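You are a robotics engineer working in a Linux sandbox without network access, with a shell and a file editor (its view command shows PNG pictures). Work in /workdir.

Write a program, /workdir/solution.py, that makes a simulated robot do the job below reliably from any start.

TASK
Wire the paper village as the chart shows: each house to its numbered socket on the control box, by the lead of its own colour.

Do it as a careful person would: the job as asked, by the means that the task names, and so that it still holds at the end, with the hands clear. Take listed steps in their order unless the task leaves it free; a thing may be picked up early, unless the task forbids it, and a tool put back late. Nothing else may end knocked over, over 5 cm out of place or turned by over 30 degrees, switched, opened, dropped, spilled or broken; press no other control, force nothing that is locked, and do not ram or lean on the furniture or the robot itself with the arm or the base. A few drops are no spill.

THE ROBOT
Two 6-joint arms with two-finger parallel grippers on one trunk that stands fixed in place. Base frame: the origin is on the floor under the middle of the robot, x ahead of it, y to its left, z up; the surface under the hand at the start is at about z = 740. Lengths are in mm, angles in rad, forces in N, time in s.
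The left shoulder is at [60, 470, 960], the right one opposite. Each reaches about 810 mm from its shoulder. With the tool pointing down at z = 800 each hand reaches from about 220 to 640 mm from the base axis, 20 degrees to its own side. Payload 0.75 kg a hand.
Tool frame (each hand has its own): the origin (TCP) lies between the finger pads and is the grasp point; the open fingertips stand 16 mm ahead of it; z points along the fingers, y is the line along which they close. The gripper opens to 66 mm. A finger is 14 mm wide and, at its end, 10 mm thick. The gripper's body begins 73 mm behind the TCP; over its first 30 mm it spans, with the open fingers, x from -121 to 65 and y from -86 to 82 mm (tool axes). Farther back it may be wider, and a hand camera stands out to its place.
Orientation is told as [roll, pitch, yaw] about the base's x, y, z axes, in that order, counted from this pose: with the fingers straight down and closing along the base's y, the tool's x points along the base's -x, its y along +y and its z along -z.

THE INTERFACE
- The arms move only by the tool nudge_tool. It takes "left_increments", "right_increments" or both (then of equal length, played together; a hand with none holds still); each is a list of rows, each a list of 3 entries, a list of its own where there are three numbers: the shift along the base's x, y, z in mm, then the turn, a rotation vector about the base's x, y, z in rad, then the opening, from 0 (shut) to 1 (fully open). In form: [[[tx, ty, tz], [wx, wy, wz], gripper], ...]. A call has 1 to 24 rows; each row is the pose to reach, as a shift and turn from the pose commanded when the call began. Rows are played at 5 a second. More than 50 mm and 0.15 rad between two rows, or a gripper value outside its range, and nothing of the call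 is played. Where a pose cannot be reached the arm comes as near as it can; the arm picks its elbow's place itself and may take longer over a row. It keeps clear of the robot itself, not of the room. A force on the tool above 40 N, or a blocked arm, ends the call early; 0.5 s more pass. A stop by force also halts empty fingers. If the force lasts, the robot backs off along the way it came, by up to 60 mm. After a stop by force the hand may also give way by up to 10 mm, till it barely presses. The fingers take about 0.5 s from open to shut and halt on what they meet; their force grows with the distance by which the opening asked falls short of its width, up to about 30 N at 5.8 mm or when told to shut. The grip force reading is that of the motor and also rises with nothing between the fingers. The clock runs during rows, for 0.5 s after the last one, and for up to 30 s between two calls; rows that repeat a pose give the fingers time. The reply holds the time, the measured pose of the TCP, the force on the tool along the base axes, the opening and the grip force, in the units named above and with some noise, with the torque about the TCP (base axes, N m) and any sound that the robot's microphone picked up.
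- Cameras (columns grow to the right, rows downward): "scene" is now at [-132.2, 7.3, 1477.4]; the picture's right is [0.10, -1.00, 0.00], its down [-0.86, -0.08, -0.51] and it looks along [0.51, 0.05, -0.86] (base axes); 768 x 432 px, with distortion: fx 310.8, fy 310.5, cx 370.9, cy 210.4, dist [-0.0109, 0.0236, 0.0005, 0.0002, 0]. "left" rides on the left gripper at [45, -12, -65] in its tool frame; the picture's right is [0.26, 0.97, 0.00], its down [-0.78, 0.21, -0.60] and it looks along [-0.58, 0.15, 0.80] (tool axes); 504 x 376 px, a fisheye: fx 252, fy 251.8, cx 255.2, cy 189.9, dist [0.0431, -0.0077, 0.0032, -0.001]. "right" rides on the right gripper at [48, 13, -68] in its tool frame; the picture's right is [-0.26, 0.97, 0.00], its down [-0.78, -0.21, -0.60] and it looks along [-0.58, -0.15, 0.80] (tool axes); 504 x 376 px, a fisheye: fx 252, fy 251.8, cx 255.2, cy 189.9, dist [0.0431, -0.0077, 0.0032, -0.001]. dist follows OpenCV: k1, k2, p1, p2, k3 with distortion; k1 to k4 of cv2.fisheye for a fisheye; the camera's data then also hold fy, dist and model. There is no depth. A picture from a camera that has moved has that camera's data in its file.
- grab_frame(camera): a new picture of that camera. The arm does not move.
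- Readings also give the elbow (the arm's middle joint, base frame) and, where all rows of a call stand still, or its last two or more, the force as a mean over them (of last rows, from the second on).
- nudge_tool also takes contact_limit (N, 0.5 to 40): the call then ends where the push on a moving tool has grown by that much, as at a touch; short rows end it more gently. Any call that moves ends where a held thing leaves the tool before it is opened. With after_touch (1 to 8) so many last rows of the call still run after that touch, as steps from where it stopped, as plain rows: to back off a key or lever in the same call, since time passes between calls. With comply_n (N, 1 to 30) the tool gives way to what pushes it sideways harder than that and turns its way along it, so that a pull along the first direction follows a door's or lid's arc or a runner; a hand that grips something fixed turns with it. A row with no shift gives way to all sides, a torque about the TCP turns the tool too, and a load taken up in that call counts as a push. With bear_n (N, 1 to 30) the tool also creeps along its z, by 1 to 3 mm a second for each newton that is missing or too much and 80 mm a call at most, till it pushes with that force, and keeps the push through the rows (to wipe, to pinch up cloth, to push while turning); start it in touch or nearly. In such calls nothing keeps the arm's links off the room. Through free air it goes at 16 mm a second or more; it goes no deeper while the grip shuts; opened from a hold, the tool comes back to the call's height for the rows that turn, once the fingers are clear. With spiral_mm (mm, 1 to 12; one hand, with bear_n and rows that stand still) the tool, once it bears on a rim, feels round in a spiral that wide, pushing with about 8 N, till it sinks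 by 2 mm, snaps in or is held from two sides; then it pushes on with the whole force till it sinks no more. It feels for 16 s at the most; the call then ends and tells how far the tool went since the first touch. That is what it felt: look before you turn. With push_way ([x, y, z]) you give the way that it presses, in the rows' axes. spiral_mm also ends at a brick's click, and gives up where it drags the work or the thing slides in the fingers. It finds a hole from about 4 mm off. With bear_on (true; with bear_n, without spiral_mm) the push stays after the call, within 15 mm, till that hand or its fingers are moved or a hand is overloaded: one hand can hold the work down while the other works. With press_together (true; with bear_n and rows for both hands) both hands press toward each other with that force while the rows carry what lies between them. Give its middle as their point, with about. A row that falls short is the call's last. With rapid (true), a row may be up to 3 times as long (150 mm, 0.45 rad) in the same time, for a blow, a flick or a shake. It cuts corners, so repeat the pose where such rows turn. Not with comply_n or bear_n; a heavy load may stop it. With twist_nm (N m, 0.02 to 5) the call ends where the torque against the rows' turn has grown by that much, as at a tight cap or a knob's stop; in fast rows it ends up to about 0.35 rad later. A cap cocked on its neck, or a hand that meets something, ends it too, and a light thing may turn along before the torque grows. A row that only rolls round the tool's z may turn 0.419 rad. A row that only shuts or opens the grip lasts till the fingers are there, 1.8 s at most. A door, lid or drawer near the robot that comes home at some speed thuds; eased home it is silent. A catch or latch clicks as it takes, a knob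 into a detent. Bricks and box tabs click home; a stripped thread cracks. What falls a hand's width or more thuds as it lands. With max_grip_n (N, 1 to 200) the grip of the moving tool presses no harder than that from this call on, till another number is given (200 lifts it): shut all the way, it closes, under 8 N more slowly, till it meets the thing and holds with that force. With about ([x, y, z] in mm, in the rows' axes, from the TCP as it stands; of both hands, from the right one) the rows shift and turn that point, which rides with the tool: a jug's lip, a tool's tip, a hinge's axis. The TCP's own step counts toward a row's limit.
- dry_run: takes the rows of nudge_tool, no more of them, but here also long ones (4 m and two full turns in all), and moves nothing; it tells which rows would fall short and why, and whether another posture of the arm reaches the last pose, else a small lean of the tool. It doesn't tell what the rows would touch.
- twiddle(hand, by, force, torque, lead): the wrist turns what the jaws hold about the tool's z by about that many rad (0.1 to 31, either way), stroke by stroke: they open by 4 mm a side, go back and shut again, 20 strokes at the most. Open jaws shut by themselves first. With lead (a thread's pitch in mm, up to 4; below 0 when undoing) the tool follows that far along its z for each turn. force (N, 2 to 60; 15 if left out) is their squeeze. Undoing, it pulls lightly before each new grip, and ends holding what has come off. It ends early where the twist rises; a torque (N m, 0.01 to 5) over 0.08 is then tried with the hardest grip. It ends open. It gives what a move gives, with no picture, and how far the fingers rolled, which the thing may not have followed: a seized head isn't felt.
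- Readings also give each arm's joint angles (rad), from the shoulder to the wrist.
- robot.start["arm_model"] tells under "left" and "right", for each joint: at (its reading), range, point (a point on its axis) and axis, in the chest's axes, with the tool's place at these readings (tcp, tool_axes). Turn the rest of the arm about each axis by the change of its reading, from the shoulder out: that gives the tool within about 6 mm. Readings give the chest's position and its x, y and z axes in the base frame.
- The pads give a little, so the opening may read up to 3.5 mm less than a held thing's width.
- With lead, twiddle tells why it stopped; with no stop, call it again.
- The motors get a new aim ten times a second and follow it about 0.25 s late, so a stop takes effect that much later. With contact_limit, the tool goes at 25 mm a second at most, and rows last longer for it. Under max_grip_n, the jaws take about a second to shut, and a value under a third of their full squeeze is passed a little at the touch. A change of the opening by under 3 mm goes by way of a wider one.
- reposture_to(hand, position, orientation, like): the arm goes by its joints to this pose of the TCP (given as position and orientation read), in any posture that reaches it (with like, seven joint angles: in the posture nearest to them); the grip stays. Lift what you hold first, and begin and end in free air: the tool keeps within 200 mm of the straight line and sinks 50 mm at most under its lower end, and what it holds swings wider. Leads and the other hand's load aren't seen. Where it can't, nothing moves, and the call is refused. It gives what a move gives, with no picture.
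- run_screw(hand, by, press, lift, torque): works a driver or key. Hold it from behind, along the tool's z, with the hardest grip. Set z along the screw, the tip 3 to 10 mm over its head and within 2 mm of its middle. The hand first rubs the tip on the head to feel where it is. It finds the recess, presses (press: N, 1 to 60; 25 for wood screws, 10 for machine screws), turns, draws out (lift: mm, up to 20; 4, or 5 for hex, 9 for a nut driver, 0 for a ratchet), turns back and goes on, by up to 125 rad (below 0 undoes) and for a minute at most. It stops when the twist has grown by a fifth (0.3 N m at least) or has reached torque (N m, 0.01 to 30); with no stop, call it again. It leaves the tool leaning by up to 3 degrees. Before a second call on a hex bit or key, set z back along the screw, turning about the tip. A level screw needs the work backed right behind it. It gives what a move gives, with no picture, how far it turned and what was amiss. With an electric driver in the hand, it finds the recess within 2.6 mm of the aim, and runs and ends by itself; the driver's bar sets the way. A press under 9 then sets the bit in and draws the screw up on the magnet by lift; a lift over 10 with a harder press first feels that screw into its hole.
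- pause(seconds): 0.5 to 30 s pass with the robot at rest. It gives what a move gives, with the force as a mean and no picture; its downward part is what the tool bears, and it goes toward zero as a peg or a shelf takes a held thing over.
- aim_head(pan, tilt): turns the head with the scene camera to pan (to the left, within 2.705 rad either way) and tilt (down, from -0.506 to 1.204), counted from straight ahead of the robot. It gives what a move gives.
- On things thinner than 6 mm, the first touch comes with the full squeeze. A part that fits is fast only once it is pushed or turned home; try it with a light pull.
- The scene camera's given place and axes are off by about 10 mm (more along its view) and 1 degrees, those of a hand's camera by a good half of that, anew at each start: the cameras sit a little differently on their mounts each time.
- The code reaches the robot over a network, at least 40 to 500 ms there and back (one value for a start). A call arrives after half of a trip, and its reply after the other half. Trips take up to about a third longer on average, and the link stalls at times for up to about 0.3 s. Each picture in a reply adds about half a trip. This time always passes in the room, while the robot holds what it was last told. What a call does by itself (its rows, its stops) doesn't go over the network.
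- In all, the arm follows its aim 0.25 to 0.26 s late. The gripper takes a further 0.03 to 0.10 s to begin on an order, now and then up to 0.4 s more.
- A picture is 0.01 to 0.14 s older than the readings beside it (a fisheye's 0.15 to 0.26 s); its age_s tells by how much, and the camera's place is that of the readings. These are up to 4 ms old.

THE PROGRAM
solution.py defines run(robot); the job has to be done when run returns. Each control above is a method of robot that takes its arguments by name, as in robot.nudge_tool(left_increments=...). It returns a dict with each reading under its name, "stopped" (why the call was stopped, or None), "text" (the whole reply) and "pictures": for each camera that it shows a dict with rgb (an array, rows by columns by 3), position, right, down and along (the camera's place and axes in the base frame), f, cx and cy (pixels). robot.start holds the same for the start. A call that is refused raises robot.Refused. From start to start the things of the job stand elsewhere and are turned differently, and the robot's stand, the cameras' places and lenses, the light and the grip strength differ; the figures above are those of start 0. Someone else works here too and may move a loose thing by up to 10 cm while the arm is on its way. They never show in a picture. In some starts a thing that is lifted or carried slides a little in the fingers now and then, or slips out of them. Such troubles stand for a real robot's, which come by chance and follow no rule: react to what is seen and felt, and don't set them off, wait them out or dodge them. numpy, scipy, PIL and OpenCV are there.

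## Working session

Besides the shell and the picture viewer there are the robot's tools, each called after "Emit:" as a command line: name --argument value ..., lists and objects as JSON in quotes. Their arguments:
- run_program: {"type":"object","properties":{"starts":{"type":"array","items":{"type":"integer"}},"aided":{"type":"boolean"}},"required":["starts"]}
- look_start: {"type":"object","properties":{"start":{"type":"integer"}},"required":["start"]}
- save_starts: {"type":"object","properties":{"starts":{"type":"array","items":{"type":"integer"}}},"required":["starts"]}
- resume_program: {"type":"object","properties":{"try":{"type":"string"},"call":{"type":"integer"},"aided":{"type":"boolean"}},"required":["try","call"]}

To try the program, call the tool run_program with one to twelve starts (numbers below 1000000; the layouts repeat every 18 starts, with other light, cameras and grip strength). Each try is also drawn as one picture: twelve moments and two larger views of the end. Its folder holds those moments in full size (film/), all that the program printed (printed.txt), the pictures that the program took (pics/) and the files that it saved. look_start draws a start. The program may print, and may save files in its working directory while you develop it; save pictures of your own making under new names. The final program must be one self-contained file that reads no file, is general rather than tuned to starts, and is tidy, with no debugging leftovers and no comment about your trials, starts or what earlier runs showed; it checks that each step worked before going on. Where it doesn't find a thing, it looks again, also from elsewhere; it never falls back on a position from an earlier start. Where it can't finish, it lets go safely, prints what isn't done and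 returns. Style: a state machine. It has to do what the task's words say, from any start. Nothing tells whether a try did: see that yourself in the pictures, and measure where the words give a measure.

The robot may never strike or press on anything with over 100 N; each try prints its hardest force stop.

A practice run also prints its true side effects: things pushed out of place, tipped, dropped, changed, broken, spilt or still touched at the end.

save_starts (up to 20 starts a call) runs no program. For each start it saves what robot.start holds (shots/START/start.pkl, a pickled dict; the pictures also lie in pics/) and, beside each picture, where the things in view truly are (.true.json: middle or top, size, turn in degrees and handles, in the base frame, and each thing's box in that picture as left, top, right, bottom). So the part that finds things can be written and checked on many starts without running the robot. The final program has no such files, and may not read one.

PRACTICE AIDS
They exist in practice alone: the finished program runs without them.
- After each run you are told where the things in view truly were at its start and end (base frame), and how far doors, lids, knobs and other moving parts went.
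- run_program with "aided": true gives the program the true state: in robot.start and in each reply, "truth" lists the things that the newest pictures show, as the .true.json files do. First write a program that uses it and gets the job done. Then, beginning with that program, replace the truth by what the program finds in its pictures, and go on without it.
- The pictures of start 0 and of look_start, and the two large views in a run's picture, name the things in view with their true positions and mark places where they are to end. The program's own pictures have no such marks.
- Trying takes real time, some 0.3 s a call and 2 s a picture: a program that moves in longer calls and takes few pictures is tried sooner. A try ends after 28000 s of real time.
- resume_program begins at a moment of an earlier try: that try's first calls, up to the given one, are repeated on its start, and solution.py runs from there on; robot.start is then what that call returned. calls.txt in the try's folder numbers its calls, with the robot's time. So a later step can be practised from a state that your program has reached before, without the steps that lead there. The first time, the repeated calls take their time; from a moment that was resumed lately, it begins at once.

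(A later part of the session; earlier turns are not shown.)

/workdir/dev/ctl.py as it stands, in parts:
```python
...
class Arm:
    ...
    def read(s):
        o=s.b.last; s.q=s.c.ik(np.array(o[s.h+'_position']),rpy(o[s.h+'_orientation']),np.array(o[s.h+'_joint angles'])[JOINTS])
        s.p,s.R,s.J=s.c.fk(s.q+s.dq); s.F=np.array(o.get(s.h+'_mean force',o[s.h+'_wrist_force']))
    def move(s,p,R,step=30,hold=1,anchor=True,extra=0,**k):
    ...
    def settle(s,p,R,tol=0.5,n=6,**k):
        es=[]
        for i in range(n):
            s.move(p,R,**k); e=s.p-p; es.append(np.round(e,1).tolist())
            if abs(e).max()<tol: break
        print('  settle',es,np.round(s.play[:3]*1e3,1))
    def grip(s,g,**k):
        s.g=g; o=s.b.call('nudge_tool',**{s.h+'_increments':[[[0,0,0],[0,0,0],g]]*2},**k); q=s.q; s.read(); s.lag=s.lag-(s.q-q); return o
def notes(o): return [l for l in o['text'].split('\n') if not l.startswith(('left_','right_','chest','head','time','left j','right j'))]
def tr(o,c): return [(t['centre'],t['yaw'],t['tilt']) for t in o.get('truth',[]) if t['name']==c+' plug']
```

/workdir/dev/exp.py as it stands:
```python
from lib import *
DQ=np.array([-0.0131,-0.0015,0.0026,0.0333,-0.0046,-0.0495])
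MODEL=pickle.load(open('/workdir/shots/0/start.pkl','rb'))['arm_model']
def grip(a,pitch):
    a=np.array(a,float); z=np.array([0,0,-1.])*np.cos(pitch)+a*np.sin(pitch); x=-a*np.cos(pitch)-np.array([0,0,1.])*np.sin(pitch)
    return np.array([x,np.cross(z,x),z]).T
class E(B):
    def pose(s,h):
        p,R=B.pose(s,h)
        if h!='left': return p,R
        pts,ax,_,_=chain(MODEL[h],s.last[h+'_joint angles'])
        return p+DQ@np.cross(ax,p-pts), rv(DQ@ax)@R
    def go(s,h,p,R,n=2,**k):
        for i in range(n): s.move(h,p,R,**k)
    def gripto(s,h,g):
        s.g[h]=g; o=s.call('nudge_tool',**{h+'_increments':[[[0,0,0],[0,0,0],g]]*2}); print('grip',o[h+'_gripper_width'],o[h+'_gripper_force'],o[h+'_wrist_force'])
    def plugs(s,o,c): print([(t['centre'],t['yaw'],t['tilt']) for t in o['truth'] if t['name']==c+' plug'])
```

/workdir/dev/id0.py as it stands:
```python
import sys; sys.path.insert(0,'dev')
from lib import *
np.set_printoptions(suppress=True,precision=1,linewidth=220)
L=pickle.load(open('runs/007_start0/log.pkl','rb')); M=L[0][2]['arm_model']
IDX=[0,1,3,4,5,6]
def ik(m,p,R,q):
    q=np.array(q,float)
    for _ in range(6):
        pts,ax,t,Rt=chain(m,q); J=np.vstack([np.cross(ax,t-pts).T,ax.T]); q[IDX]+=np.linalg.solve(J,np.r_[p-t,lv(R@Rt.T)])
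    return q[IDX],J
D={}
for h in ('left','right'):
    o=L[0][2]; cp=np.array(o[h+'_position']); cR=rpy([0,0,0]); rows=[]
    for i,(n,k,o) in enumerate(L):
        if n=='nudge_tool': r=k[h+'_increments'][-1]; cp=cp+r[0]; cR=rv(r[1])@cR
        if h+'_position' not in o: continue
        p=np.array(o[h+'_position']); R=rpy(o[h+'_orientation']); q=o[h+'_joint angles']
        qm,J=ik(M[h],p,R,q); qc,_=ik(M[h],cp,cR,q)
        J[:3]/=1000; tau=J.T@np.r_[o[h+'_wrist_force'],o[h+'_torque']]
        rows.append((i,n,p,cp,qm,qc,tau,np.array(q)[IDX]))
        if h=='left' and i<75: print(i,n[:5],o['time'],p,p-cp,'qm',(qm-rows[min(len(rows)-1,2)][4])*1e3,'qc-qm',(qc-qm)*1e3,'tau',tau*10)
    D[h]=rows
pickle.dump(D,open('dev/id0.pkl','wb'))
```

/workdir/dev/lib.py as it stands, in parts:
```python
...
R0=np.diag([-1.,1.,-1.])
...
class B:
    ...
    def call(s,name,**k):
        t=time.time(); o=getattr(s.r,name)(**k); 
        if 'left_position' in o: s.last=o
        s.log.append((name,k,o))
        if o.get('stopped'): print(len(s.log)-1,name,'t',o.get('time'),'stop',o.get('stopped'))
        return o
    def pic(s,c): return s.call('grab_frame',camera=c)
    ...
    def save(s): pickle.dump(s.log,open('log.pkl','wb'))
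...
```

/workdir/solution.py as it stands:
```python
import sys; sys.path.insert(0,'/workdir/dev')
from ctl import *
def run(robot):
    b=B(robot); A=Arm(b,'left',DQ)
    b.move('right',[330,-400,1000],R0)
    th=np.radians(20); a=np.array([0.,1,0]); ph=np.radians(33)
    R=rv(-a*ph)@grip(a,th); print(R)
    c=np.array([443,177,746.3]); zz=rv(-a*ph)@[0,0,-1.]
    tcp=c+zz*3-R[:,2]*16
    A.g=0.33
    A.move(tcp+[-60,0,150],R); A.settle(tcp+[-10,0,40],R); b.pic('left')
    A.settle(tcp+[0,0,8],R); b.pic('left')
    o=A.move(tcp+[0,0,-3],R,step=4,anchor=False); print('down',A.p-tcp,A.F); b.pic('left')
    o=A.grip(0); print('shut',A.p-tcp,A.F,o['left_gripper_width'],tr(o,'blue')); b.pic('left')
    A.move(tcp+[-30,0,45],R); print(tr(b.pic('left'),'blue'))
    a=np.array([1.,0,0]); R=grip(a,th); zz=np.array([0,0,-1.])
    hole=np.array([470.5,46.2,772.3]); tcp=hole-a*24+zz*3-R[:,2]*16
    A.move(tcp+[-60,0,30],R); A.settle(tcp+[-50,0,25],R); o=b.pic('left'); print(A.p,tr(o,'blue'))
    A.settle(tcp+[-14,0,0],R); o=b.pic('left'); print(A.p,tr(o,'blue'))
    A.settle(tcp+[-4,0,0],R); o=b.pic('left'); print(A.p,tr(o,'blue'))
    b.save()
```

```bash
cd /workdir; python dev/id0.py | cut -c1-200 | head -75
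```

```text
0 start 0.0 [ 345.5   74.8 1025.6] [0. 0. 0.] qm [0. 0. 0. 0. 0. 0.] qc-qm [  0.  -21.2  34.6  -0.1 -37.    4.1] tau [-2.2 -1.1 -0.7 -0.9 -0.1 -0.2]
1 pause 1.7 [ 345.    74.5 1025.5] [-0.5 -0.3 -0.1] qm [0. 0. 0. 0. 0. 0.] qc-qm [  0.  -20.6  33.2  -3.  -35.8   2.8] tau [ 2.7 -6.3 -8.   0.7 -3.6  0.5]
2 nudge 4.2 [401.1  63.9 821.4] [0.6 3.6 6.3] qm [0. 0. 0. 0. 0. 0.] qc-qm [  6.7  15.4  -1.8 -16.3 -17.1  25.4] tau [-1.4 -9.7 -5.8 -1.6 -0.2 -0.3]
3 pause 5.5 [401.1  64.1 820.9] [0.6 3.8 5.8] qm [ 1.1  0.9  1.3 -5.6 -0.6  2.8] qc-qm [  5.6  14.6  -3.1 -10.7 -16.5  22.6] tau [ 0.6 -8.7 -4.8 -1.1  0.1 -0.6]
4 pause 6.8 [400.8  64.5 820.7] [0.3 4.2 5.6] qm [ 1.   1.   1.1 -3.8  1.8  1.4] qc-qm [  5.7  14.4  -2.9 -12.5 -19.   23.9] tau [ -1.  -13.7  -8.1  -1.8  -0.2  -0.2]
5 pause 8.0 [400.6  64.6 820.4] [0.1 4.3 5.3] qm [ 1.1  0.6  3.1 -4.1 -0.3  0.4] qc-qm [  5.6  14.8  -4.9 -12.1 -16.8  24.9] tau [  6.6 -13.1  -5.9   0.7  -0.1   0. ]
6 pause 9.3 [400.4  64.7 820.2] [-0.1  4.4  5.1] qm [ 1.3  0.4  4.2 -4.5 -1.1  1.2] qc-qm [  5.4  15.   -6.  -11.7 -16.1  24.1] tau [-3.7 -9.4 -6.8 -2.3 -0.7 -0.1]
7 pause 15.1 [399.6  64.9 819.1] [-0.9  4.6  4. ] qm [ 2.7  2.8  3.6 -4.2  2.   1.9] qc-qm [  4.   12.7  -5.4 -12.1 -19.1  23.5] tau [ 2.6 -9.4 -4.2 -0.3  0.3 -0.3]
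8 nudge 16.1 [399.5  65.1 818.4] [-3.5  4.8  3.3] qm [ 3.1  4.4  3.3 -5.5  2.9  3.6] qc-qm [ -0.7  14.9 -12.5  -8.6 -18.6  15.1] tau [-3.5  3.7 19.5  2.1 12.   0.3]
9 nudge 17.0 [400.3  64.  817.5] [-5.2  3.7  2.4] qm [ 2.3  9.3 -2.9 -3.1  2.4 -2.9] qc-qm [ -4.2  13.9 -13.9  -8.8 -16.6  14.9] tau [-3.7  0.1 18.7  2.  12.6  0.5]
10 nudge 18.0 [401.7  63.7 817.4] [-6.3  3.4  2.3] qm [ -0.3  12.2  -8.4  -0.4   3.5 -11.6] qc-qm [ -6.   14.9 -15.9  -9.4 -16.1  17. ] tau [-4.4  5.  21.5  2.3 13.   0.3]
11 nudge 19.0 [405.1  63.8 816.7] [-5.4  3.5  1.6] qm [ -6.2  18.6 -17.9   1.7   3.9 -19.5] qc-qm [ -4.3  12.5 -14.1  -9.2 -15.   18.3] tau [-3.7  3.3 20.5  1.7 12.7 -0.2]
12 pause 20.2 [405.3  63.7 816.8] [-5.2  3.4  1.7] qm [ -6.5  19.  -19.    2.    4.5 -20.1] qc-qm [ -4.1  12.2 -13.   -9.6 -15.6  18.9] tau [-4.9  4.7 21.5  2.4 13.1  0.3]
14 nudge 21.6 [405.4  63.6 816.8] [-2.6  3.3  1.7] qm [ -6.5  19.4 -19.8   2.1   4.8 -20.4] qc-qm [  0.3   7.8  -4.6 -11.9 -17.5  25.9] tau [-7.  -1.1  6.3 -1.   5.2 -0.1]
15 nudge 22.5 [405.4  63.7 816.7] [-0.1  3.4  1.6] qm [ -6.9  18.8 -18.1   2.4   2.6 -18.8] qc-qm [  5.    4.5   1.4 -14.3 -16.9  30.8] tau [ 1.  -3.2 -5.  -0.9 -2.6 -0.7]
16 nudge 23.5 [403.2  66.3 813.4] [ 0.2  6.  -1.7] qm [-5.1 19.7 -7.7 -1.9  2.3 -6.8] qc-qm [  7.4  -0.4  -1.5 -12.2 -18.   25.5] tau [  5.2  -3.2 -13.4  -1.4  -8.   -0.7]
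17 nudge 24.4 [400.1  65.1 812.3] [-0.4  4.8 -2.8] qm [ 1.5 19.4 -2.8 -4.3 -0.   0.6] qc-qm [  5.2  -3.9   1.  -12.  -17.1  24.8] tau [  5.2  -1.4 -11.6  -0.3  -7.6  -0.2]
18 pause 25.7 [399.9  65.1 812.3] [-0.6  4.8 -2.8] qm [ 1.8 19.1 -2.2 -4.5 -0.2  1.1] qc-qm [  4.9  -3.6   0.4 -11.8 -17.   24.3] tau [ 2.2  1.5 -9.3 -1.1 -6.9 -0.7]
20 nudge 27.0 [397.5  67.2 809.8] [-0.5  6.9 -5.3] qm [ 3.8 18.6  7.6 -5.7 -0.6  5. ] qc-qm [  7.3  -6.9  -2.1 -12.7 -17.9  27. ] tau [  3.1   3.6 -16.4  -0.9 -12.2   0.2]
21 nudge 28.0 [394.7  67.  808.5] [-0.8  6.7 -6.6] qm [ 9.  18.4 12.9 -7.8 -0.9 12.9] qc-qm [  6.4 -10.5  -0.2 -12.7 -18.9  25.7] tau [  3.1   0.5 -21.5  -2.5 -14.2  -0.5]
22 nudge 28.9 [391.7  66.1 807.6] [-1.3  5.8 -7.5] qm [ 15.7  18.7  15.9 -10.6   0.6  22.1] qc-qm [  4.1 -14.6   4.  -12.  -21.7  23.2] tau [  2.9   3.7 -19.6  -2.3 -14.3  -0.3]
23 nudge 29.9 [389.8  66.9 807.4] [-0.7  6.6 -7.7] qm [ 18.   15.6  22.2 -10.2   1.1  24.9] qc-qm [  6.3 -15.2   4.8 -14.5 -23.5  27. ] tau [  2.6   1.  -21.1  -2.3 -14.3  -0.1]
24 pause 31.1 [389.4  66.7 807.4] [-1.1  6.4 -7.7] qm [18.5 14.5 24.2 -9.9 -1.5 25.5] qc-qm [  5.8 -14.1   2.8 -14.7 -20.9  26.4] tau [  7.    7.1 -13.9  -0.3 -11.9  -0.4]
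26 nudge 32.5 [389.3  66.7 807.6] [-3.7  6.4 -7.5] qm [18.7 14.  24.4 -9.8 -1.1 25.5] qc-qm [  1.2  -9.9  -4.5 -12.8 -20.   19.8] tau [ 2.1  8.  -3.4  0.5 -5.2  0.1]
27 nudge 33.5 [389.4  66.6 807.8] [-6.1  6.3 -7.3] qm [ 19.1  13.3  25.5 -12.4  -2.6  26. ] qc-qm [ -3.6  -5.5 -12.7  -8.1 -17.2  12.6] tau [-2.9 12.2  7.1  1.   1.3  0.5]
28 nudge 34.4 [389.9  65.4 808.6] [-8.1  5.1 -6.5] qm [18.9 13.9 21.2 -9.9 -2.4 20. ] qc-qm [ -7.8  -2.3 -15.7  -8.5 -16.1  12. ] tau [ 1.1 10.3 12.6  2.9  4.7  0.8]
29 nudge 35.4 [392.8  64.1 810.9] [-7.7  3.8 -4.2] qm [15.2 14.6 11.4 -8.2 -0.5 12.6] qc-qm [ -8.5   0.8 -13.2  -8.1 -16.7  12.8] tau [-1.  11.2 16.1  2.4  6.7  0.2]
30 pause 36.7 [393.9  63.5 812. ] [-6.6  3.2 -3.1] qm [13.9 13.9  8.9 -8.2 -1.6 10.3] qc-qm [ -7.2   1.5 -10.7  -8.  -15.6  15. ] tau [ 1.1  5.7 14.5  2.7  7.2  0.3]
32 nudge 38.1 [394.6  63.7 812. ] [-5.9  0.9 -3.1] qm [12.4 14.4  8.  -7.7 -1.9 10.3] qc-qm [ -8.5  -5.    1.9 -10.5 -21.2  15.8] tau [  8.2  -2.  -15.6   0.  -10.2   0.4]
33 nudge 39.0 [394.8  66.4 809.5] [-5.7  1.1 -5.6] qm [ 8.8 14.8 16.4 -8.2 -7.4 10.2] qc-qm [ -7.7 -11.4   4.9 -12.1 -21.7  16.6] tau [  4.8   0.2 -14.2  -0.2  -9.5   0.6]
34 nudge 40.0 [394.7  69.3 806.9] [-5.8  1.5 -8.2] qm [  5.2  14.7  25.7  -7.7 -12.8   7.8] qc-qm [ -6.9 -17.3   7.  -14.6 -22.1  19.6] tau [  5.5   2.5 -19.3  -0.7 -13.7   0.7]
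35 nudge 40.9 [394.1  72.2 807. ] [-6.4  1.9 -8.1] qm [  2.7   6.   42.2 -10.1 -22.4   7.9] qc-qm [ -7.2 -14.4   1.7 -14.2 -18.4  20.2] tau [  5.4   5.3 -15.6   0.  -12.2   0.6]
36 pause 42.2 [394.1  72.3 807.1] [-6.4  2.  -8. ] qm [  2.5   5.5  42.6 -10.1 -22.5   7.7] qc-qm [ -7.1 -14.    1.3 -14.2 -18.4  20.4] tau [  5.4   6.4 -12.9   0.2 -10.8   0.5]
38 nudge 43.6 [394.4  72.6 807.2] [-6.1  4.8 -7.9] qm [  2.3   6.4  40.6 -10.6 -18.8   9.2] qc-qm [ -4.   -9.   -7.9 -11.7 -16.2  18.2] tau [-2.4 14.9  5.2  1.2 -2.   0.6]
39 nudge 44.5 [395.6  71.5 809.7] [-4.9  6.2 -5.4] qm [  1.9   5.6  32.7  -9.1 -12.2   8.7] qc-qm [ -0.8  -2.2 -11.4 -11.1 -16.9  18.1] tau [-2.  11.5 13.4  1.6  5.1 -0. ]
40 nudge 45.5 [396.8  69.3 812.5] [-3.7  6.5 -2.6] qm [ 2.8  6.1 21.4 -7.8 -4.8  7.8] qc-qm [  1.1   3.3 -11.6 -10.4 -18.3  18.3] tau [-0.8  6.1 16.1  2.1  8.5  0.1]
41 nudge 46.5 [398.4  67.  815.6] [-2.1  6.7  0.5] qm [ 3.1  6.3  9.9 -7.1  1.4  8.4] qc-qm [  3.6   9.2 -11.6  -9.2 -18.6  16.9] tau [-7.8  4.5 19.6  1.  11.9  0.2]
42 pause 47.7 [398.5  66.8 815.7] [-2.   6.5  0.6] qm [ 2.7  5.7 10.4 -6.3 -0.7  7.6] qc-qm [  4.    9.7 -12.2  -9.9 -16.4  17.8] tau [-4.   3.4 18.8  2.2 11.4  0.5]
44 nudge 49.1 [399.6  64.7 816.8] [-0.9  6.9  1.7] qm [ 3.2  9.8 -1.4 -4.1  4.9  5.7] qc-qm [  6.3  11.8 -12.1 -10.2 -16.   18.9] tau [-6.5 -2.7 14.9  0.  11.1 -0.2]
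45 nudge 50.1 [399.8  62.6 816.6] [-0.7  7.3  1.5] qm [  5.6  15.8 -11.8  -4.1  10.3   8.3] qc-qm [  6.5  11.9 -13.5  -8.2 -15.3  15.5] tau [-4.3  5.7 18.9  1.8 10.8  0.4]
46 nudge 51.0 [399.7  60.7 816.5] [-0.8  7.9  1.4] qm [  7.9  20.5 -20.4  -2.9  14.6   8.2] qc-qm [  7.   13.4 -16.8  -7.5 -13.5  14.8] tau [-2.1  2.1 19.2  2.3 11.8  0.3]
47 nudge 52.0 [400.7  57.6 816.2] [0.2 7.3 1.1] qm [  9.5  30.3 -38.   -0.1  22.2   5.2] qc-qm [  8.    9.8 -11.3  -8.3 -14.9  16.9] tau [-1.8  5.4 20.7  2.9 12.   0.3]
48 pause 53.3 [400.5  57.2 816.2] [0.  6.9 1.1] qm [ 10.3  31.  -39.4   0.1  23.1   5.6] qc-qm [  7.2   9.2 -10.   -8.5 -15.8  16.5] tau [-8.9 -1.3 12.5 -0.4  9.9  0.2]
50 nudge 54.8 [400.5  56.9 816. ] [0.  4.1 0.9] qm [ 10.4  30.6 -37.4  -0.8  18.8   4.9] qc-qm [  4.5   3.3   0.1  -9.6 -17.7  18.1] tau [  0.4  -3.9 -10.9  -1.8  -5.6   0.1]
51 nudge 55.8 [399.   58.6 813.1] [-1.5  3.3 -2. ] qm [ 10.8  31.1 -28.   -2.   13.6   6.7] qc-qm [  1.4  -3.4   2.6 -10.3 -18.6  17.1] tau [  5.8   0.8 -10.9   1.   -8.1   0.6]
52 nudge 56.8 [396.7  61.3 809.2] [-3.8  3.5 -5.9] qm [ 11.2  30.7 -13.3  -3.    6.    5.2] qc-qm [ -1.7  -9.2  -0.2 -11.3 -17.1  19.4] tau [  4.2   2.9 -14.4  -0.4 -10.6   0.3]
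53 nudge 57.7 [395.2  63.9 806.5] [-5.3  3.6 -8.6] qm [10.4 29.2 -0.8 -3.5 -0.   3.9] qc-qm [ -3.7 -13.8  -1.  -12.7 -17.1  21.5] tau [  9.6   3.6 -18.5   0.6 -14.5   0.3]
54 pause 59.0 [395.3  64.  806.7] [-5.2  3.7 -8.4] qm [10.1 28.8 -0.7 -3.4  0.2  3.4] qc-qm [ -3.4 -13.3  -1.1 -12.9 -17.3  22. ] tau [ 12.6   4.4 -16.5   2.1 -13.6   1. ]
56 nudge 60.4 [395.4  64.5 808.4] [-5.1  4.2 -9.2] qm [10.2 24.6  1.2 -5.2  2.4  5.8] qc-qm [ -3.5 -13.8  -4.1  -8.6 -14.5  16. ] tau [  3.1   7.8 -11.7  -0.  -11.3   0.8]
57 nudge 61.4 [395.2  64.8 810.1] [ -5.3   4.5 -10. ] qm [10.2 22.2 -1.4 -1.8 10.4  1.8] qc-qm [ -3.5 -15.9  -2.7  -9.7 -17.4  16.4] tau [ 3.5 11.3 -3.8  1.2 -7.3  0.6]
58 nudge 62.4 [395.2  65.3 812.3] [ -5.3   5.  -10.3] qm [ 9.7 16.9  0.  -0.2 13.6 -1.1] qc-qm [ -3.  -15.1  -5.4  -8.9 -15.5  15.7] tau [ 4.6  8.  -8.2  0.6 -9.2  0.5]
59 nudge 63.4 [395.3  65.5 814.9] [ -5.2   5.2 -10.2] qm [ 9.3 11.8 -0.4  2.  18.4 -4.8] qc-qm [ -2.6 -14.4  -6.2  -8.7 -15.3  15.9] tau [ 4.5 13.1 -6.   0.9 -9.3  0.4]
60 pause 64.6 [395.3  65.3 815.5] [-5.2  5.  -9.6] qm [ 9.5 11.2 -1.6  2.7 20.1 -5.6] qc-qm [ -2.8 -13.8  -5.   -9.4 -17.   16.8] tau [ 3.2 13.3 -2.1  0.9 -6.9  0.3]
62 nudge 66.0 [395.5  64.9 815.8] [-5.   4.6 -6.8] qm [ 9.8 10.6 -1.2  0.9 17.9 -4.2] qc-qm [ -3.1  -8.8  -4.1 -10.  -19.8  18.9] tau [ 6.5  8.5 -9.5  0.8 -9.4  0.3]
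63 nudge 67.0 [395.8  64.4 816.1] [-4.7  4.1 -4. ] qm [ 9.5 10.1 -1.2  1.  15.  -4.7] qc-qm [ -2.8  -3.8  -2.9 -12.5 -22.1  22.9] tau [ 2.1  2.6 -5.8 -0.3 -4.4 -0.2]
64 nudge 68.0 [396.8  63.  816.3] [-3.7  2.7 -1.3] qm [ 9.2 11.1 -2.8 -1.5  8.6 -3.5] qc-qm [ -2.5  -0.3  -0.1 -12.4 -20.7  25.2] tau [ 1.2 -2.7 -5.1 -0.6 -2.1 -0.4]
65 nudge 68.9 [397.1  62.5 816.4] [-3.4  2.2  1.3] qm [ 9.1 10.8 -2.  -2.9  4.4 -0.5] qc-qm [ -2.4   4.7   0.2 -13.3 -21.6  25.9] tau [-3.7 -1.   0.8 -0.8  1.9 -0.4]
66 pause 70.2 [397.2  62.5 816.3] [-3.3  2.2  1.2] qm [ 8.9 11.1 -2.2 -2.9  4.3 -0.6] qc-qm [ -2.2   4.3   0.4 -13.3 -21.4  26. ] tau [ 4.2 -3.5 -2.8  0.4 -0.6 -0.2]
68 nudge 71.6 [397.4  62.1 816.2] [-3.1  1.8  3.6] qm [ 8.9  9.9  1.4 -6.  -3.1  3.2] qc-qm [ -2.2  10.2  -2.2 -12.7 -19.1  25.8] tau [ -0.5  -9.6 -11.9  -2.2  -4.1  -0.4]
69 nudge 72.6 [397.6  61.8 815.8] [-2.9  1.5  5.7] qm [ 9.2 10.6  2.2 -8.6 -6.4  6.6] qc-qm [ -2.5  14.1  -2.  -12.6 -20.7  25.9] tau [  0.4 -12.8  -9.5  -1.7  -1.5  -0.6]
70 nudge 73.6 [398.   61.5 813.3] [-2.5  1.2  5.7] qm [  8.5  15.8   2.2 -10.  -12.8   9.6] qc-qm [ -1.8  13.6  -1.1 -13.6 -19.2  26.6] tau [  0.6 -13.8  -8.4  -1.2  -0.6  -0.3]
71 nudge 74.6 [397.8  61.5 810.6] [-2.7  1.2  5.5] qm [  8.8  20.5   3.9 -12.8 -18.3  13.9] qc-qm [ -2.1  13.7  -2.  -13.4 -18.6  25.9] tau [  0.6 -14.2  -7.2  -1.2   0.4  -0.1]
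72 pause 75.9 [397.7  61.6 810.3] [-2.8  1.3  5.2] qm [  8.9  20.7   4.7 -13.2 -19.2  14.6] qc-qm [ -2.2  13.5  -2.8 -12.9 -17.7  25.2] tau [ 3.4 -6.8 -4.7 -0.2 -0.9 -0.4]
74 nudge 77.2 [397.6  61.9 810.1] [-2.9  1.6  2.5] qm [  9.2  21.1   4.6 -14.2 -17.5  15.7] qc-qm [ -2.5   8.3  -3.6  -9.5 -14.5  20.5] tau [ 0.8 -4.2  0.  -0.2  1.  -0.2]
```

```bash
cd /workdir; cat runs/005_start0/solution.py; cat runs/005_start0/printed.txt | cut -c1-200; cat runs/006_start0/solution.py;  cat runs/006_start0/printed.txt | cut -c1-220; python - <<'E'
import json
for t in json.load(open('/workdir/shots/0/pics/000_scene.true.json'))['things']:
    if 'plug' in t['name']: print(t['name'],t['centre'],t['yaw'])
E
```

```text
import sys; sys.path.insert(0,'/workdir/dev')
from exp import *
def run(robot):
    b=E(robot); h='left'
    b.move('right',[330,-400,1000],R0)
    a=np.array([np.sin(0.02),np.cos(0.02),0]); th=np.radians(28); R=grip(a,th)
    c=np.array([422,91,746.])
    tcp=c-R[:,2]*13.5
    b.move(h,tcp+[-30,0,200],R); b.pic(h)
    b.go(h,tcp+[0,0,60],R,g=0.45); b.pic(h)
    b.go(h,tcp+[0,0,20],R,n=3); b.pic(h)
    b.go(h,tcp+[0,0,4],R,n=3,step=8); b.pic(h)
    b.go(h,tcp,R,n=2); b.pic(h)
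    b.gripto(h,0); b.plugs(b.pic(h),'red')
    b.go(h,tcp+[0,0,50],R,n=1); b.plugs(b.pic(h),'red')
    a=np.array([1.,0,0]); R=grip(a,th)
    hole=np.array([470.5,279.2,772.4])
    tcp=hole-a*25-R[:,2]*13.5
    b.go(h,tcp+[-60,-50,30],R,n=1); b.plugs(b.pic(h),'red'); b.pic('scene')
    b.go(h,tcp+[-30,0,0],R,n=3); b.plugs(b.pic(h),'red')
    b.go(h,tcp+[-6,0,0],R,n=5); b.plugs(b.pic(h),'red')
    b.save()
1 right [ 329.3 -398.7 1002.8] err [-0.7  1.3  2.8] [0.3 0.4 0.1] F [4.5, 1.7, 0.8] q [0.255, -0.241, 0.0, 2.023, 0.007, 1.365, 0.25]
2 left [386.   83.8 960.3] err [-5.9 -0.8  2.4] [ -0.2   5.  -10. ] F [2.1, -3.6, -0.4] q [0.99, 1.014, 0.0, 0.325, -0.368, 2.182, 2.241]
4 left [418.2  88.5 821.3] err [-3.7  3.9  3.4] [0.4 0.3 0.7] F [-7.2, 9.2, 0.8] q [0.939, 1.145, 0.0, 0.534, -0.333, 1.859, 2.51]
5 left [422.7  83.6 817.1] err [ 0.8 -1.1 -0.8] [-0.3 -0.2  0.6] F [-0.2, 1.1, 1.4] q [0.939, 1.189, 0.0, 0.459, -0.339, 1.874, 2.501]
7 left [423.4  84.8 782. ] err [1.5 0.1 4.1] [-0.2 -0.3 -0.4] F [1.2, -0.5, 1.5] q [0.939, 1.22, 0.0, 0.511, -0.337, 1.789, 2.512]
8 left [422.2  85.1 776.8] err [ 0.4  0.4 -1.2] [-0.3 -0.  -0.1] F [1.2, -0.5, 0.9] q [0.939, 1.223, 0.0, 0.522, -0.332, 1.778, 2.517]
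9 left [421.4  86.1 775.9] err [-0.5  1.4 -2.1] [-0.   0.1 -0.1] F [1.6, -2.7, 0.3] q [0.939, 1.223, 0.0, 0.525, -0.332, 1.78, 2.519]
11 left [421.3  86.3 773. ] err [-0.6  1.7 11.1] [-0.3 -0.1  0. ] F [1.5, -0.8, 1.6] q [0.937, 1.225, 0.0, 0.534, -0.332, 1.768, 2.525]
12 left [421.1  86.8 768.2] err [-0.7  2.2  6.3] [-0.3 -0.1  0. ] F [0.7, -0.3, 0.8] q [0.937, 1.227, 0.0, 0.545, -0.332, 1.756, 2.529]
13 left [420.3  87.6 763.8] err [-1.6  3.   1.9] [-0.   0.1  0.1] F [-1.4, 2.4, 2.4] q [0.937, 1.232, 0.0, 0.552, -0.33, 1.749, 2.531]
15 left [420.1  88.3 758.8] err [-1.8  3.6  0.9] [ 0.1 -0.2  0.1] F [5.4, -8.5, 4.8] q [0.939, 1.234, 0.0, 0.565, -0.333, 1.733, 2.538]
16 left [420.1  88.1 758.7] err [-1.8  3.5  0.8] [ 0.1 -0.4 -0.1] F [6.5, -9.9, 4.1] q [0.941, 1.232, 0.0, 0.567, -0.335, 1.731, 2.539]
grip 11.5 30.2 [-6.7, 9.4, 4.2]
[([420.0, 94.0, 747.0], -1.0, 90), ([331.0, -421.0, 747.0], -11.0, 90)]
20 left [419.   87.6 791.3] err [ -2.9   2.9 -16.6] [0.8 1.  0.3] F [0.3, -1.0, -3.8] q [0.939, 1.22, 0.0, 0.489, -0.332, 1.843, 2.505]
[([418.0, 93.0, 779.0], 1.0, 91), ([330.0, -421.0, 747.0], -11.0, 90)]
22 left [381.9 225.6 830.3] err [ 2.8 -3.6 16. ] [-3.1  2.5  1.1] F [3.3, -3.7, -3.3] q [0.799, 0.26, 0.0, 2.154, -0.7, 0.466, 1.429]
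[([385.0, 225.0, 818.0], -94.0, 88), ([348.0, -241.0, 747.0], 160.0, 90)]
25 left [409.1 278.5 794.6] err [-0.1 -0.7 10.3] [-1.1 -0.8 -0.2] F [0.3, -0.9, 3.2] q [0.653, 0.339, 0.0, 2.241, -1.15, 0.311, 1.726]
26 left [405.6 283.9 780.7] err [-3.5  4.7 -3.6] [0.6 0.3 0. ] F [-2.5, 2.9, 1.2] q [0.651, 0.375, 0.0, 2.241, -1.189, 0.319, 1.763]
27 left [408.7 280.6 782.2] err [-0.4  1.4 -2.1] [0.  0.1 0.1] F [-2.0, 2.3, 1.9] q [0.651, 0.377, 0.0, 2.231, -1.173, 0.316, 1.752]
[([413.0, 281.0, 770.0], -90.0, 90), ([340.0, -198.0, 747.0], 180.0, 90)]
29 left [432.1 276.  786.6] err [-1.1 -3.2  2.3] [-0.3 -0.1 -0.3] F [-3.3, 2.3, 1.7] q [0.618, 0.403, 0.0, 2.15, -1.045, 0.318, 1.581]
30 left [434.5 277.8 785. ] err [ 1.3 -1.4  0.7] [-0.3 -0.1 -0.3] F [-4.0, 1.5, 2.2] q [0.611, 0.41, 0.0, 2.147, -1.052, 0.312, 1.585]
31 left [435.1 280.5 784. ] err [ 1.9  1.3 -0.3] [ 0.2 -0.2  0.2] F [-0.5, 1.3, 2.0] q [0.609, 0.414, 0.0, 2.147, -1.066, 0.319, 1.6]
32 left [435.4 280.7 784.1] err [ 2.2  1.5 -0.3] [ 0.1 -0.2  0.5] F [0.1, 1.1, 2.1] q [0.609, 0.414, 0.0, 2.147, -1.073, 0.321, 1.613]
33 left [433.2 280.2 782.9] err [ 0.   1.  -1.4] [-0.1  0.5  0.4] F [-0.6, 0.8, -0.1] q [0.609, 0.414, 0.0, 2.147, -1.033, 0.321, 1.576]
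[([437.0, 280.0, 770.0], -90.0, 90), ([340.0, -197.0, 747.0], 176.0, 90)]
import sys; sys.path.insert(0,'/workdir/dev')
from exp import *
def show(b,o):
    p,R=b.pose('left'); print(np.round(p,1),np.round(np.degrees(o['left_orientation']),1),'F',o['left_wrist_force'],o['left_gripper_width'],o['time'],[l for l in o['text'].split('\n') if not l.startswith(('left_','right_','chest','head','time','left j','right j'))],[(t['centre'],t['yaw'],t['tilt']) for t in o.get('truth',[]) if t['name']=='red plug'][:1])
def run(robot):
    b=E(robot); h='left'; b.g[h]=0
    print(robot.start.keys())
    o=b.call('pause',seconds=0.5); show(b,o)
    for i in range(12):
        o=b.call('nudge_tool',left_increments=[[[2.5,0,0],[0,0,0],0]]); show(b,o)
    b.plugs(b.pic(h),'red')
    o=b.call('nudge_tool',left_increments=[[[0,0,0],[0,0,0],0]]*10,bear_n=15,push_way=[1,0,0],spiral_mm=4); show(b,o)
    b.plugs(b.pic(h),'red')
    b.gripto(h,0.35); b.plugs(b.pic(h),'red')
    p,R=b.pose(h)
    b.move(h,p+[-15,0,25],R); b.plugs(b.pic(h),'red')
    b.move(h,p+[-15,50,35],R,g=1); b.plugs(b.pic(h),'red')
    b.save()
dict_keys(['stopped', 'text', 'time', 'left_position', 'left_orientation', 'left_wrist_force', 'left_torque', 'left_gripper_width', 'left_gripper_force', 'left_joint angles', 'left_elbow', 'right_position', 'right_orient
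[432.6 278.9 782.5] [ -0.5 -28.1   0.5] F [0.2, 1.0, 0.8] 11.6 36.5 [] [([437.0, 279.0, 770.0], -90.0, 90)]
[432.2 278.8 782.3] [ -0.4 -28.    0.3] F [-3.1, 1.3, 1.1] 11.6 37.4 [] [([437.0, 279.0, 770.0], -90.0, 90)]
[434.1 277.7 782.3] [ -0.3 -28.1   0. ] F [-3.5, 2.4, 2.5] 11.5 38.5 [] [([439.0, 278.0, 770.0], -91.0, 90)]
[435.9 277.3 782.6] [ -0.3 -28.1   0. ] F [-4.0, 1.8, -0.3] 11.5 39.5 [] [([440.0, 277.0, 770.0], -90.0, 90)]
[438.3 276.2 781.8] [ -0.4 -28.1   0. ] F [-4.8, 2.7, 2.2] 11.5 40.5 [] [([443.0, 276.0, 770.0], -90.0, 90)]
[440.9 276.9 782.3] [ -0.3 -28.1   0. ] F [-3.2, 2.2, 2.3] 11.5 41.5 [] [([445.0, 277.0, 770.0], -90.0, 90)]
[443.7 276.7 782.5] [ -0.4 -28.1   0.1] F [-3.6, 1.7, 1.5] 11.5 42.4 [] [([448.0, 277.0, 770.0], -90.0, 90)]
[443.8 276.2 780.9] [ -0.2 -27.9  -0.2] F [-6.1, 2.2, 2.2] 11.5 43.5 [] [([448.0, 276.0, 769.0], -91.0, 90)]
[444.1 276.  779.8] [ -0.1 -27.7  -0.2] F [-10.7, 2.9, 3.5] 11.5 44.5 [] [([448.0, 276.0, 768.0], -92.0, 89)]
[444.3 275.8 779.5] [  0.1 -27.5  -0.4] F [-10.6, 3.5, 4.9] 11.5 45.5 [] [([449.0, 276.0, 767.0], -92.0, 89)]
[444.4 275.4 777.7] [  0.3 -27.2  -0.5] F [-15.1, 4.4, 5.4] 11.5 46.4 [] [([449.0, 276.0, 766.0], -93.0, 89)]
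[444.2 275.3 777.3] [  0.4 -26.9  -0.6] F [-18.4, 4.1, 7.0] 11.5 47.4 [] [([449.0, 276.0, 765.0], -93.0, 89)]
[444.7 275.1 776. ] [  0.7 -26.6  -0.8] F [-21.0, 6.2, 8.2] 11.5 48.3 [] [([449.0, 275.0, 764.0], -94.0, 88)]
[([449.0, 275.0, 764.0], -94.0, 88), ([341.0, -197.0, 747.0], 7.0, 90)]
[444.8 274.4 774. ] [  0.6 -26.1  -2.1] F [-15.0, 0.5, -2.0] 11.6 65.7 ['the left tool went since the first touch: [0.5, -0.7, -1.9]'] [([448.0, 275.0, 762.0], -90.0, 91)]
[([449.0, 275.0, 762.0], -90.0, 91), ([341.0, -197.0, 747.0], 5.0, 90)]
grip 22.5 0.1 [-4.4, -1.3, -3.5]
[([450.0, 288.0, 747.0], -63.0, 90), ([341.0, -197.0, 747.0], 5.0, 90)]
19 left [452.3 287.7 803.7] err [10.   5.5 -0. ] [-0.1 -0.5  0.9] F [4.2, -1.1, -3.9] q [0.559, 0.382, 0.0, 2.087, -0.78, 0.361, 1.264]
[([450.0, 289.0, 747.0], -62.0, 90), ([341.0, -197.0, 747.0], 5.0, 90)]
21 left [438.8 327.7 817.4] err [-3.5 -4.5  3.7] [-0.  -0.4 -0.4] F [3.7, -2.5, -3.3] q [0.468, 0.274, 0.0, 2.206, -0.731, 0.307, 1.119]
[([450.0, 289.0, 747.0], -62.0, 90), ([341.0, -197.0, 747.0], 5.0, 90)]
green plug [230.0, 253.0, 746.0] 0.0
green plug [226.0, -273.0, 746.0] 0.0
red plug [422.0, 94.0, 746.0] -1.0
red plug [331.0, -421.0, 746.0] -11.0
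pink plug [421.0, 330.0, 747.0] -9.0
pink plug [316.0, -182.0, 746.0] -2.0
yellow plug [292.0, 229.0, 746.0] 10.0
yellow plug [372.0, -288.0, 746.0] 6.0
blue plug [443.0, 179.0, 746.0] -1.0
blue plug [421.0, -346.0, 746.0] -2.0
```

```bash
cd /workdir; cat > solution.py <<'E'
import sys; sys.path.insert(0,'/workdir/dev')
from ctl import *
np.set_printoptions(suppress=True,precision=1,linewidth=200)
def run(robot):
    b=B(robot); A=Arm(b,'left',DQ)
    b.move('right',[330,-400,1000],R0,quiet=True)
    th=np.radians(20); y=np.radians(10); a=np.array([-np.sin(y),np.cos(y),0])
    R=grip(a,th); c=np.array([292,229,746.3])-a*1
    tcp=c-R[:,2]*11
    A.g=0.4
    A.move(tcp+[0,0,150],R); A.move(tcp+[0,0,40],R);A.settle(tcp+[0,0,10],R,tol=1.2); b.pic('left')
    o=A.move(tcp+[0,0,-2],R,step=4,anchor=False); print('down',A.p-tcp,A.F)
    o=A.grip(0); print('shut',A.p-tcp,A.F,o['left_gripper_width'],tr(o,'yellow')); o=b.pic('left')
    A.move(tcp+[0,0,60],R); o=b.pic('left'); print(A.p,tr(o,'yellow'))
    a=np.array([1.,0,0]); R=grip(a,th)
    hole=np.array([470.6,169.7,772.3]); tcp=hole-a*23-R[:,2]*11
    A.move(tcp+[-60,0,40],R); A.move(tcp+[-20,0,0],R)
    A.settle(tcp+[-4,0,0],R,tol=0.8); o=b.pic('left'); print(A.p-tcp,tr(o,'yellow'))
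    for i in range(14):
        o=A.move(tcp+[-2+2*i,0,0],R,anchor=False) if i==0 else b.call('nudge_tool',left_increments=[[[2,0,0],[0,0,0],0]]*2); A.read()
        print(len(b.log)-1,A.p-tcp,A.F,tr(o,'yellow')[:1],notes(o))
        if A.F[0]<-22: break
    b.pic('left')
    for i in range(18):
        o=b.call('nudge_tool',left_increments=[[[-2.5,0,0],[0,0,0],0]]*2); A.read()
        print(len(b.log)-1,A.p-tcp,A.F,tr(o,'yellow')[:1],notes(o))
    b.pic('left')
    b.save()
E
```

```text
(no output)
```

Emit:
run_program --starts '[0]' --aided true

```text
start 0: the program ran to its end; ended at 67 s after 52 calls; force stops 0; side effects: vl yellow lead a is still touched; picture: runs/010_start0/film.png
truly, at the start (base frame, mm): green lead middle [228.0, -10.0, 743.0]; green plug middle [230.0, 253.0, 746.0], turned 0.0 degrees; green plug middle [226.0, -273.0, 746.0], turned 0.0 degrees; red lead middle [382.0, -164.0, 743.0]; red plug middle [422.0, 94.0, 746.0], turned -1.0 degrees; red plug middle [331.0, -421.0, 746.0], turned -11.0 degrees; pink lead middle [370.0, 73.0, 743.0]; pink plug middle [421.0, 330.0, 747.0], turned -9.0 degrees; pink plug middle [316.0, -182.0, 746.0], turned -2.0 degrees; yellow lead middle [323.0, -30.0, 743.0]; yellow plug middle [292.0, 229.0, 746.0], turned 10.0 degrees; yellow plug middle [372.0, -288.0, 746.0], turned 6.0 degrees; blue lead middle [432.0, -84.0, 743.0]; blue plug middle [443.0, 179.0, 746.0], turned -1.0 degrees; blue plug middle [421.0, -346.0, 746.0], turned -2.0 degrees; wiring chart middle [683.0, -10.0, 903.0], turned -91.0 degrees
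truly, at the end (base frame, mm): green lead middle [228.0, -10.0, 743.0]; green plug middle [230.0, 253.0, 746.0], turned 0.0 degrees; green plug middle [226.0, -273.0, 746.0], turned 0.0 degrees; red lead middle [382.0, -164.0, 743.0]; red plug middle [422.0, 94.0, 747.0], turned -1.0 degrees; red plug middle [331.0, -421.0, 747.0], turned -11.0 degrees; pink lead middle [371.0, 73.0, 743.0]; pink plug middle [421.0, 330.0, 747.0], turned -9.0 degrees; pink plug middle [316.0, -183.0, 747.0], turned -5.0 degrees; yellow lead middle [341.0, -27.0, 746.0]; yellow plug middle [429.0, 175.0, 766.0], turned -86.0 degrees; yellow plug middle [374.0, -282.0, 747.0], turned 14.0 degrees; blue lead middle [432.0, -84.0, 743.0]; blue plug middle [443.0, 179.0, 746.0], turned -1.0 degrees; blue plug middle [421.0, -346.0, 746.0], turned -2.0 degrees; wiring chart middle [683.0, -10.0, 903.0], turned -91.0 degrees
  3.9  1.3] [([445.0, 170.0, 774.0], -88.0, 91)] []
20 [-0.5  0.   1.3] [-4.2  4.2  2. ] [([446.0, 170.0, 775.0], -88.0, 91)] []
21 [0.7 0.  0.8] [-5.   3.   0.5] [([448.0, 170.0, 774.0], -88.0, 91)] []
22 [ 2.3 -0.4  0.5] [-5.9  4.6  3.6] [([449.0, 170.0, 774.0], -88.0, 91)] []
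23 [ 3.4 -0.3  0.4] [-5.8  4.4  2.9] [([450.0, 170.0, 774.0], -89.0, 90)] []
24 [ 4.2 -0.3  0.4] [-8.2  5.6  4.2] [([451.0, 170.0, 774.0], -89.0, 90)] []
25 [ 5.5 -0.3  0.6] [-10.2   7.1   6.1] [([452.0, 170.0, 774.0], -89.0, 90)] []
26 [ 6.7 -0.4  0.6] [-13.3   8.    7.3] [([453.0, 170.0, 774.0], -89.0, 90)] []
27 [ 7.5 -0.4  0.6] [-14.7   9.5   8.4] [([454.0, 170.0, 774.0], -89.0, 90)] []
28 [10.4 -0.5  0.6] [-11.8   6.9   6.4] [([457.0, 170.0, 774.0], -89.0, 90)] ['heard: snap']
29 [11.4 -0.4  0.6] [-14.    9.4   8.1] [([458.0, 170.0, 774.0], -89.0, 90)] []
30 [11.5 -0.4  0.6] [-16.5   9.4   9.9] [([458.0, 170.0, 774.0], -90.0, 90)] []
31 [11.7 -0.5  0.4] [-21.5  12.9  14.7] [([458.0, 170.0, 774.0], -89.0, 90)] []
32 [11.8 -0.6  0.3] [-22.9  12.4  14.3] [([458.0, 170.0, 774.0], -89.0, 90)] []
34 [11.8 -0.6  0.2] [-17.3   8.1  16. ] [([458.0, 170.0, 774.0], -88.0, 91)] []
35 [11.8 -0.6  0.2] [-13.6   5.7  13.3] [([458.0, 170.0, 774.0], -88.0, 91)] []
36 [11.4 -0.6  0.1] [-9.1  2.8 12.7] [([458.0, 170.0, 774.0], -87.0, 91)] []
37 [11.2 -0.4  0.1] [-7.1  1.5 10.5] [([458.0, 170.0, 773.0], -86.0, 91)] []
38 [11.2 -0.4  0. ] [-4.6  0.   8.8] [([458.0, 170.0, 773.0], -86.0, 92)] []
39 [11.  -0.4  0. ] [-0.2 -1.   6.2] [([458.0, 170.0, 773.0], -85.0, 92)] []
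40 [10.8 -0.3  0. ] [ 1.9 -3.1  5.4] [([458.0, 170.0, 773.0], -85.0, 92)] []
41 [10.6 -0.3 -0.1] [ 5.2 -4.7  1.3] [([458.0, 170.0, 773.0], -84.0, 92)] []
42 [10.4 -0.1 -0.1] [ 9.  -6.4  0.1] [([458.0, 170.0, 773.0], -84.0, 93)] []
43 [10.2 -0.  -0.3] [12.  -7.6 -2.9] [([457.0, 170.0, 773.0], -84.0, 93)] []
44 [ 5.8 -0.1 -0.5] [ 7.5 -4.6 -0.5] [([453.0, 170.0, 773.0], -84.0, 93)] []
45 [-1.5  2.4 -2.7] [ 2.7 -4.  -1.5] [([445.0, 172.0, 771.0], -85.0, 92)] ['heard: pop']
46 [-4.3  3.9 -4.9] [ 4.5 -2.7 -1.5] [([443.0, 174.0, 768.0], -85.0, 92)] []
47 [-7.2  4.5 -6.6] [ 5.2 -2.9 -3.2] [([440.0, 175.0, 767.0], -86.0, 92)] []
48 [-9.7  5.  -7.7] [ 4.7 -4.5 -3.4] [([437.0, 175.0, 766.0], -86.0, 92)] []
49 [-12.4   5.6  -7.5] [ 5.3 -4.5 -3.5] [([434.0, 176.0, 766.0], -86.0, 91)] []
50 [-14.8   5.2  -7.3] [ 5.3 -4.2 -3.3] [([432.0, 175.0, 766.0], -86.0, 92)] []
51 [-17.3   4.4  -7.1] [ 4.4 -4.5 -3.1] [([429.0, 175.0, 766.0], -86.0, 92)] []
```

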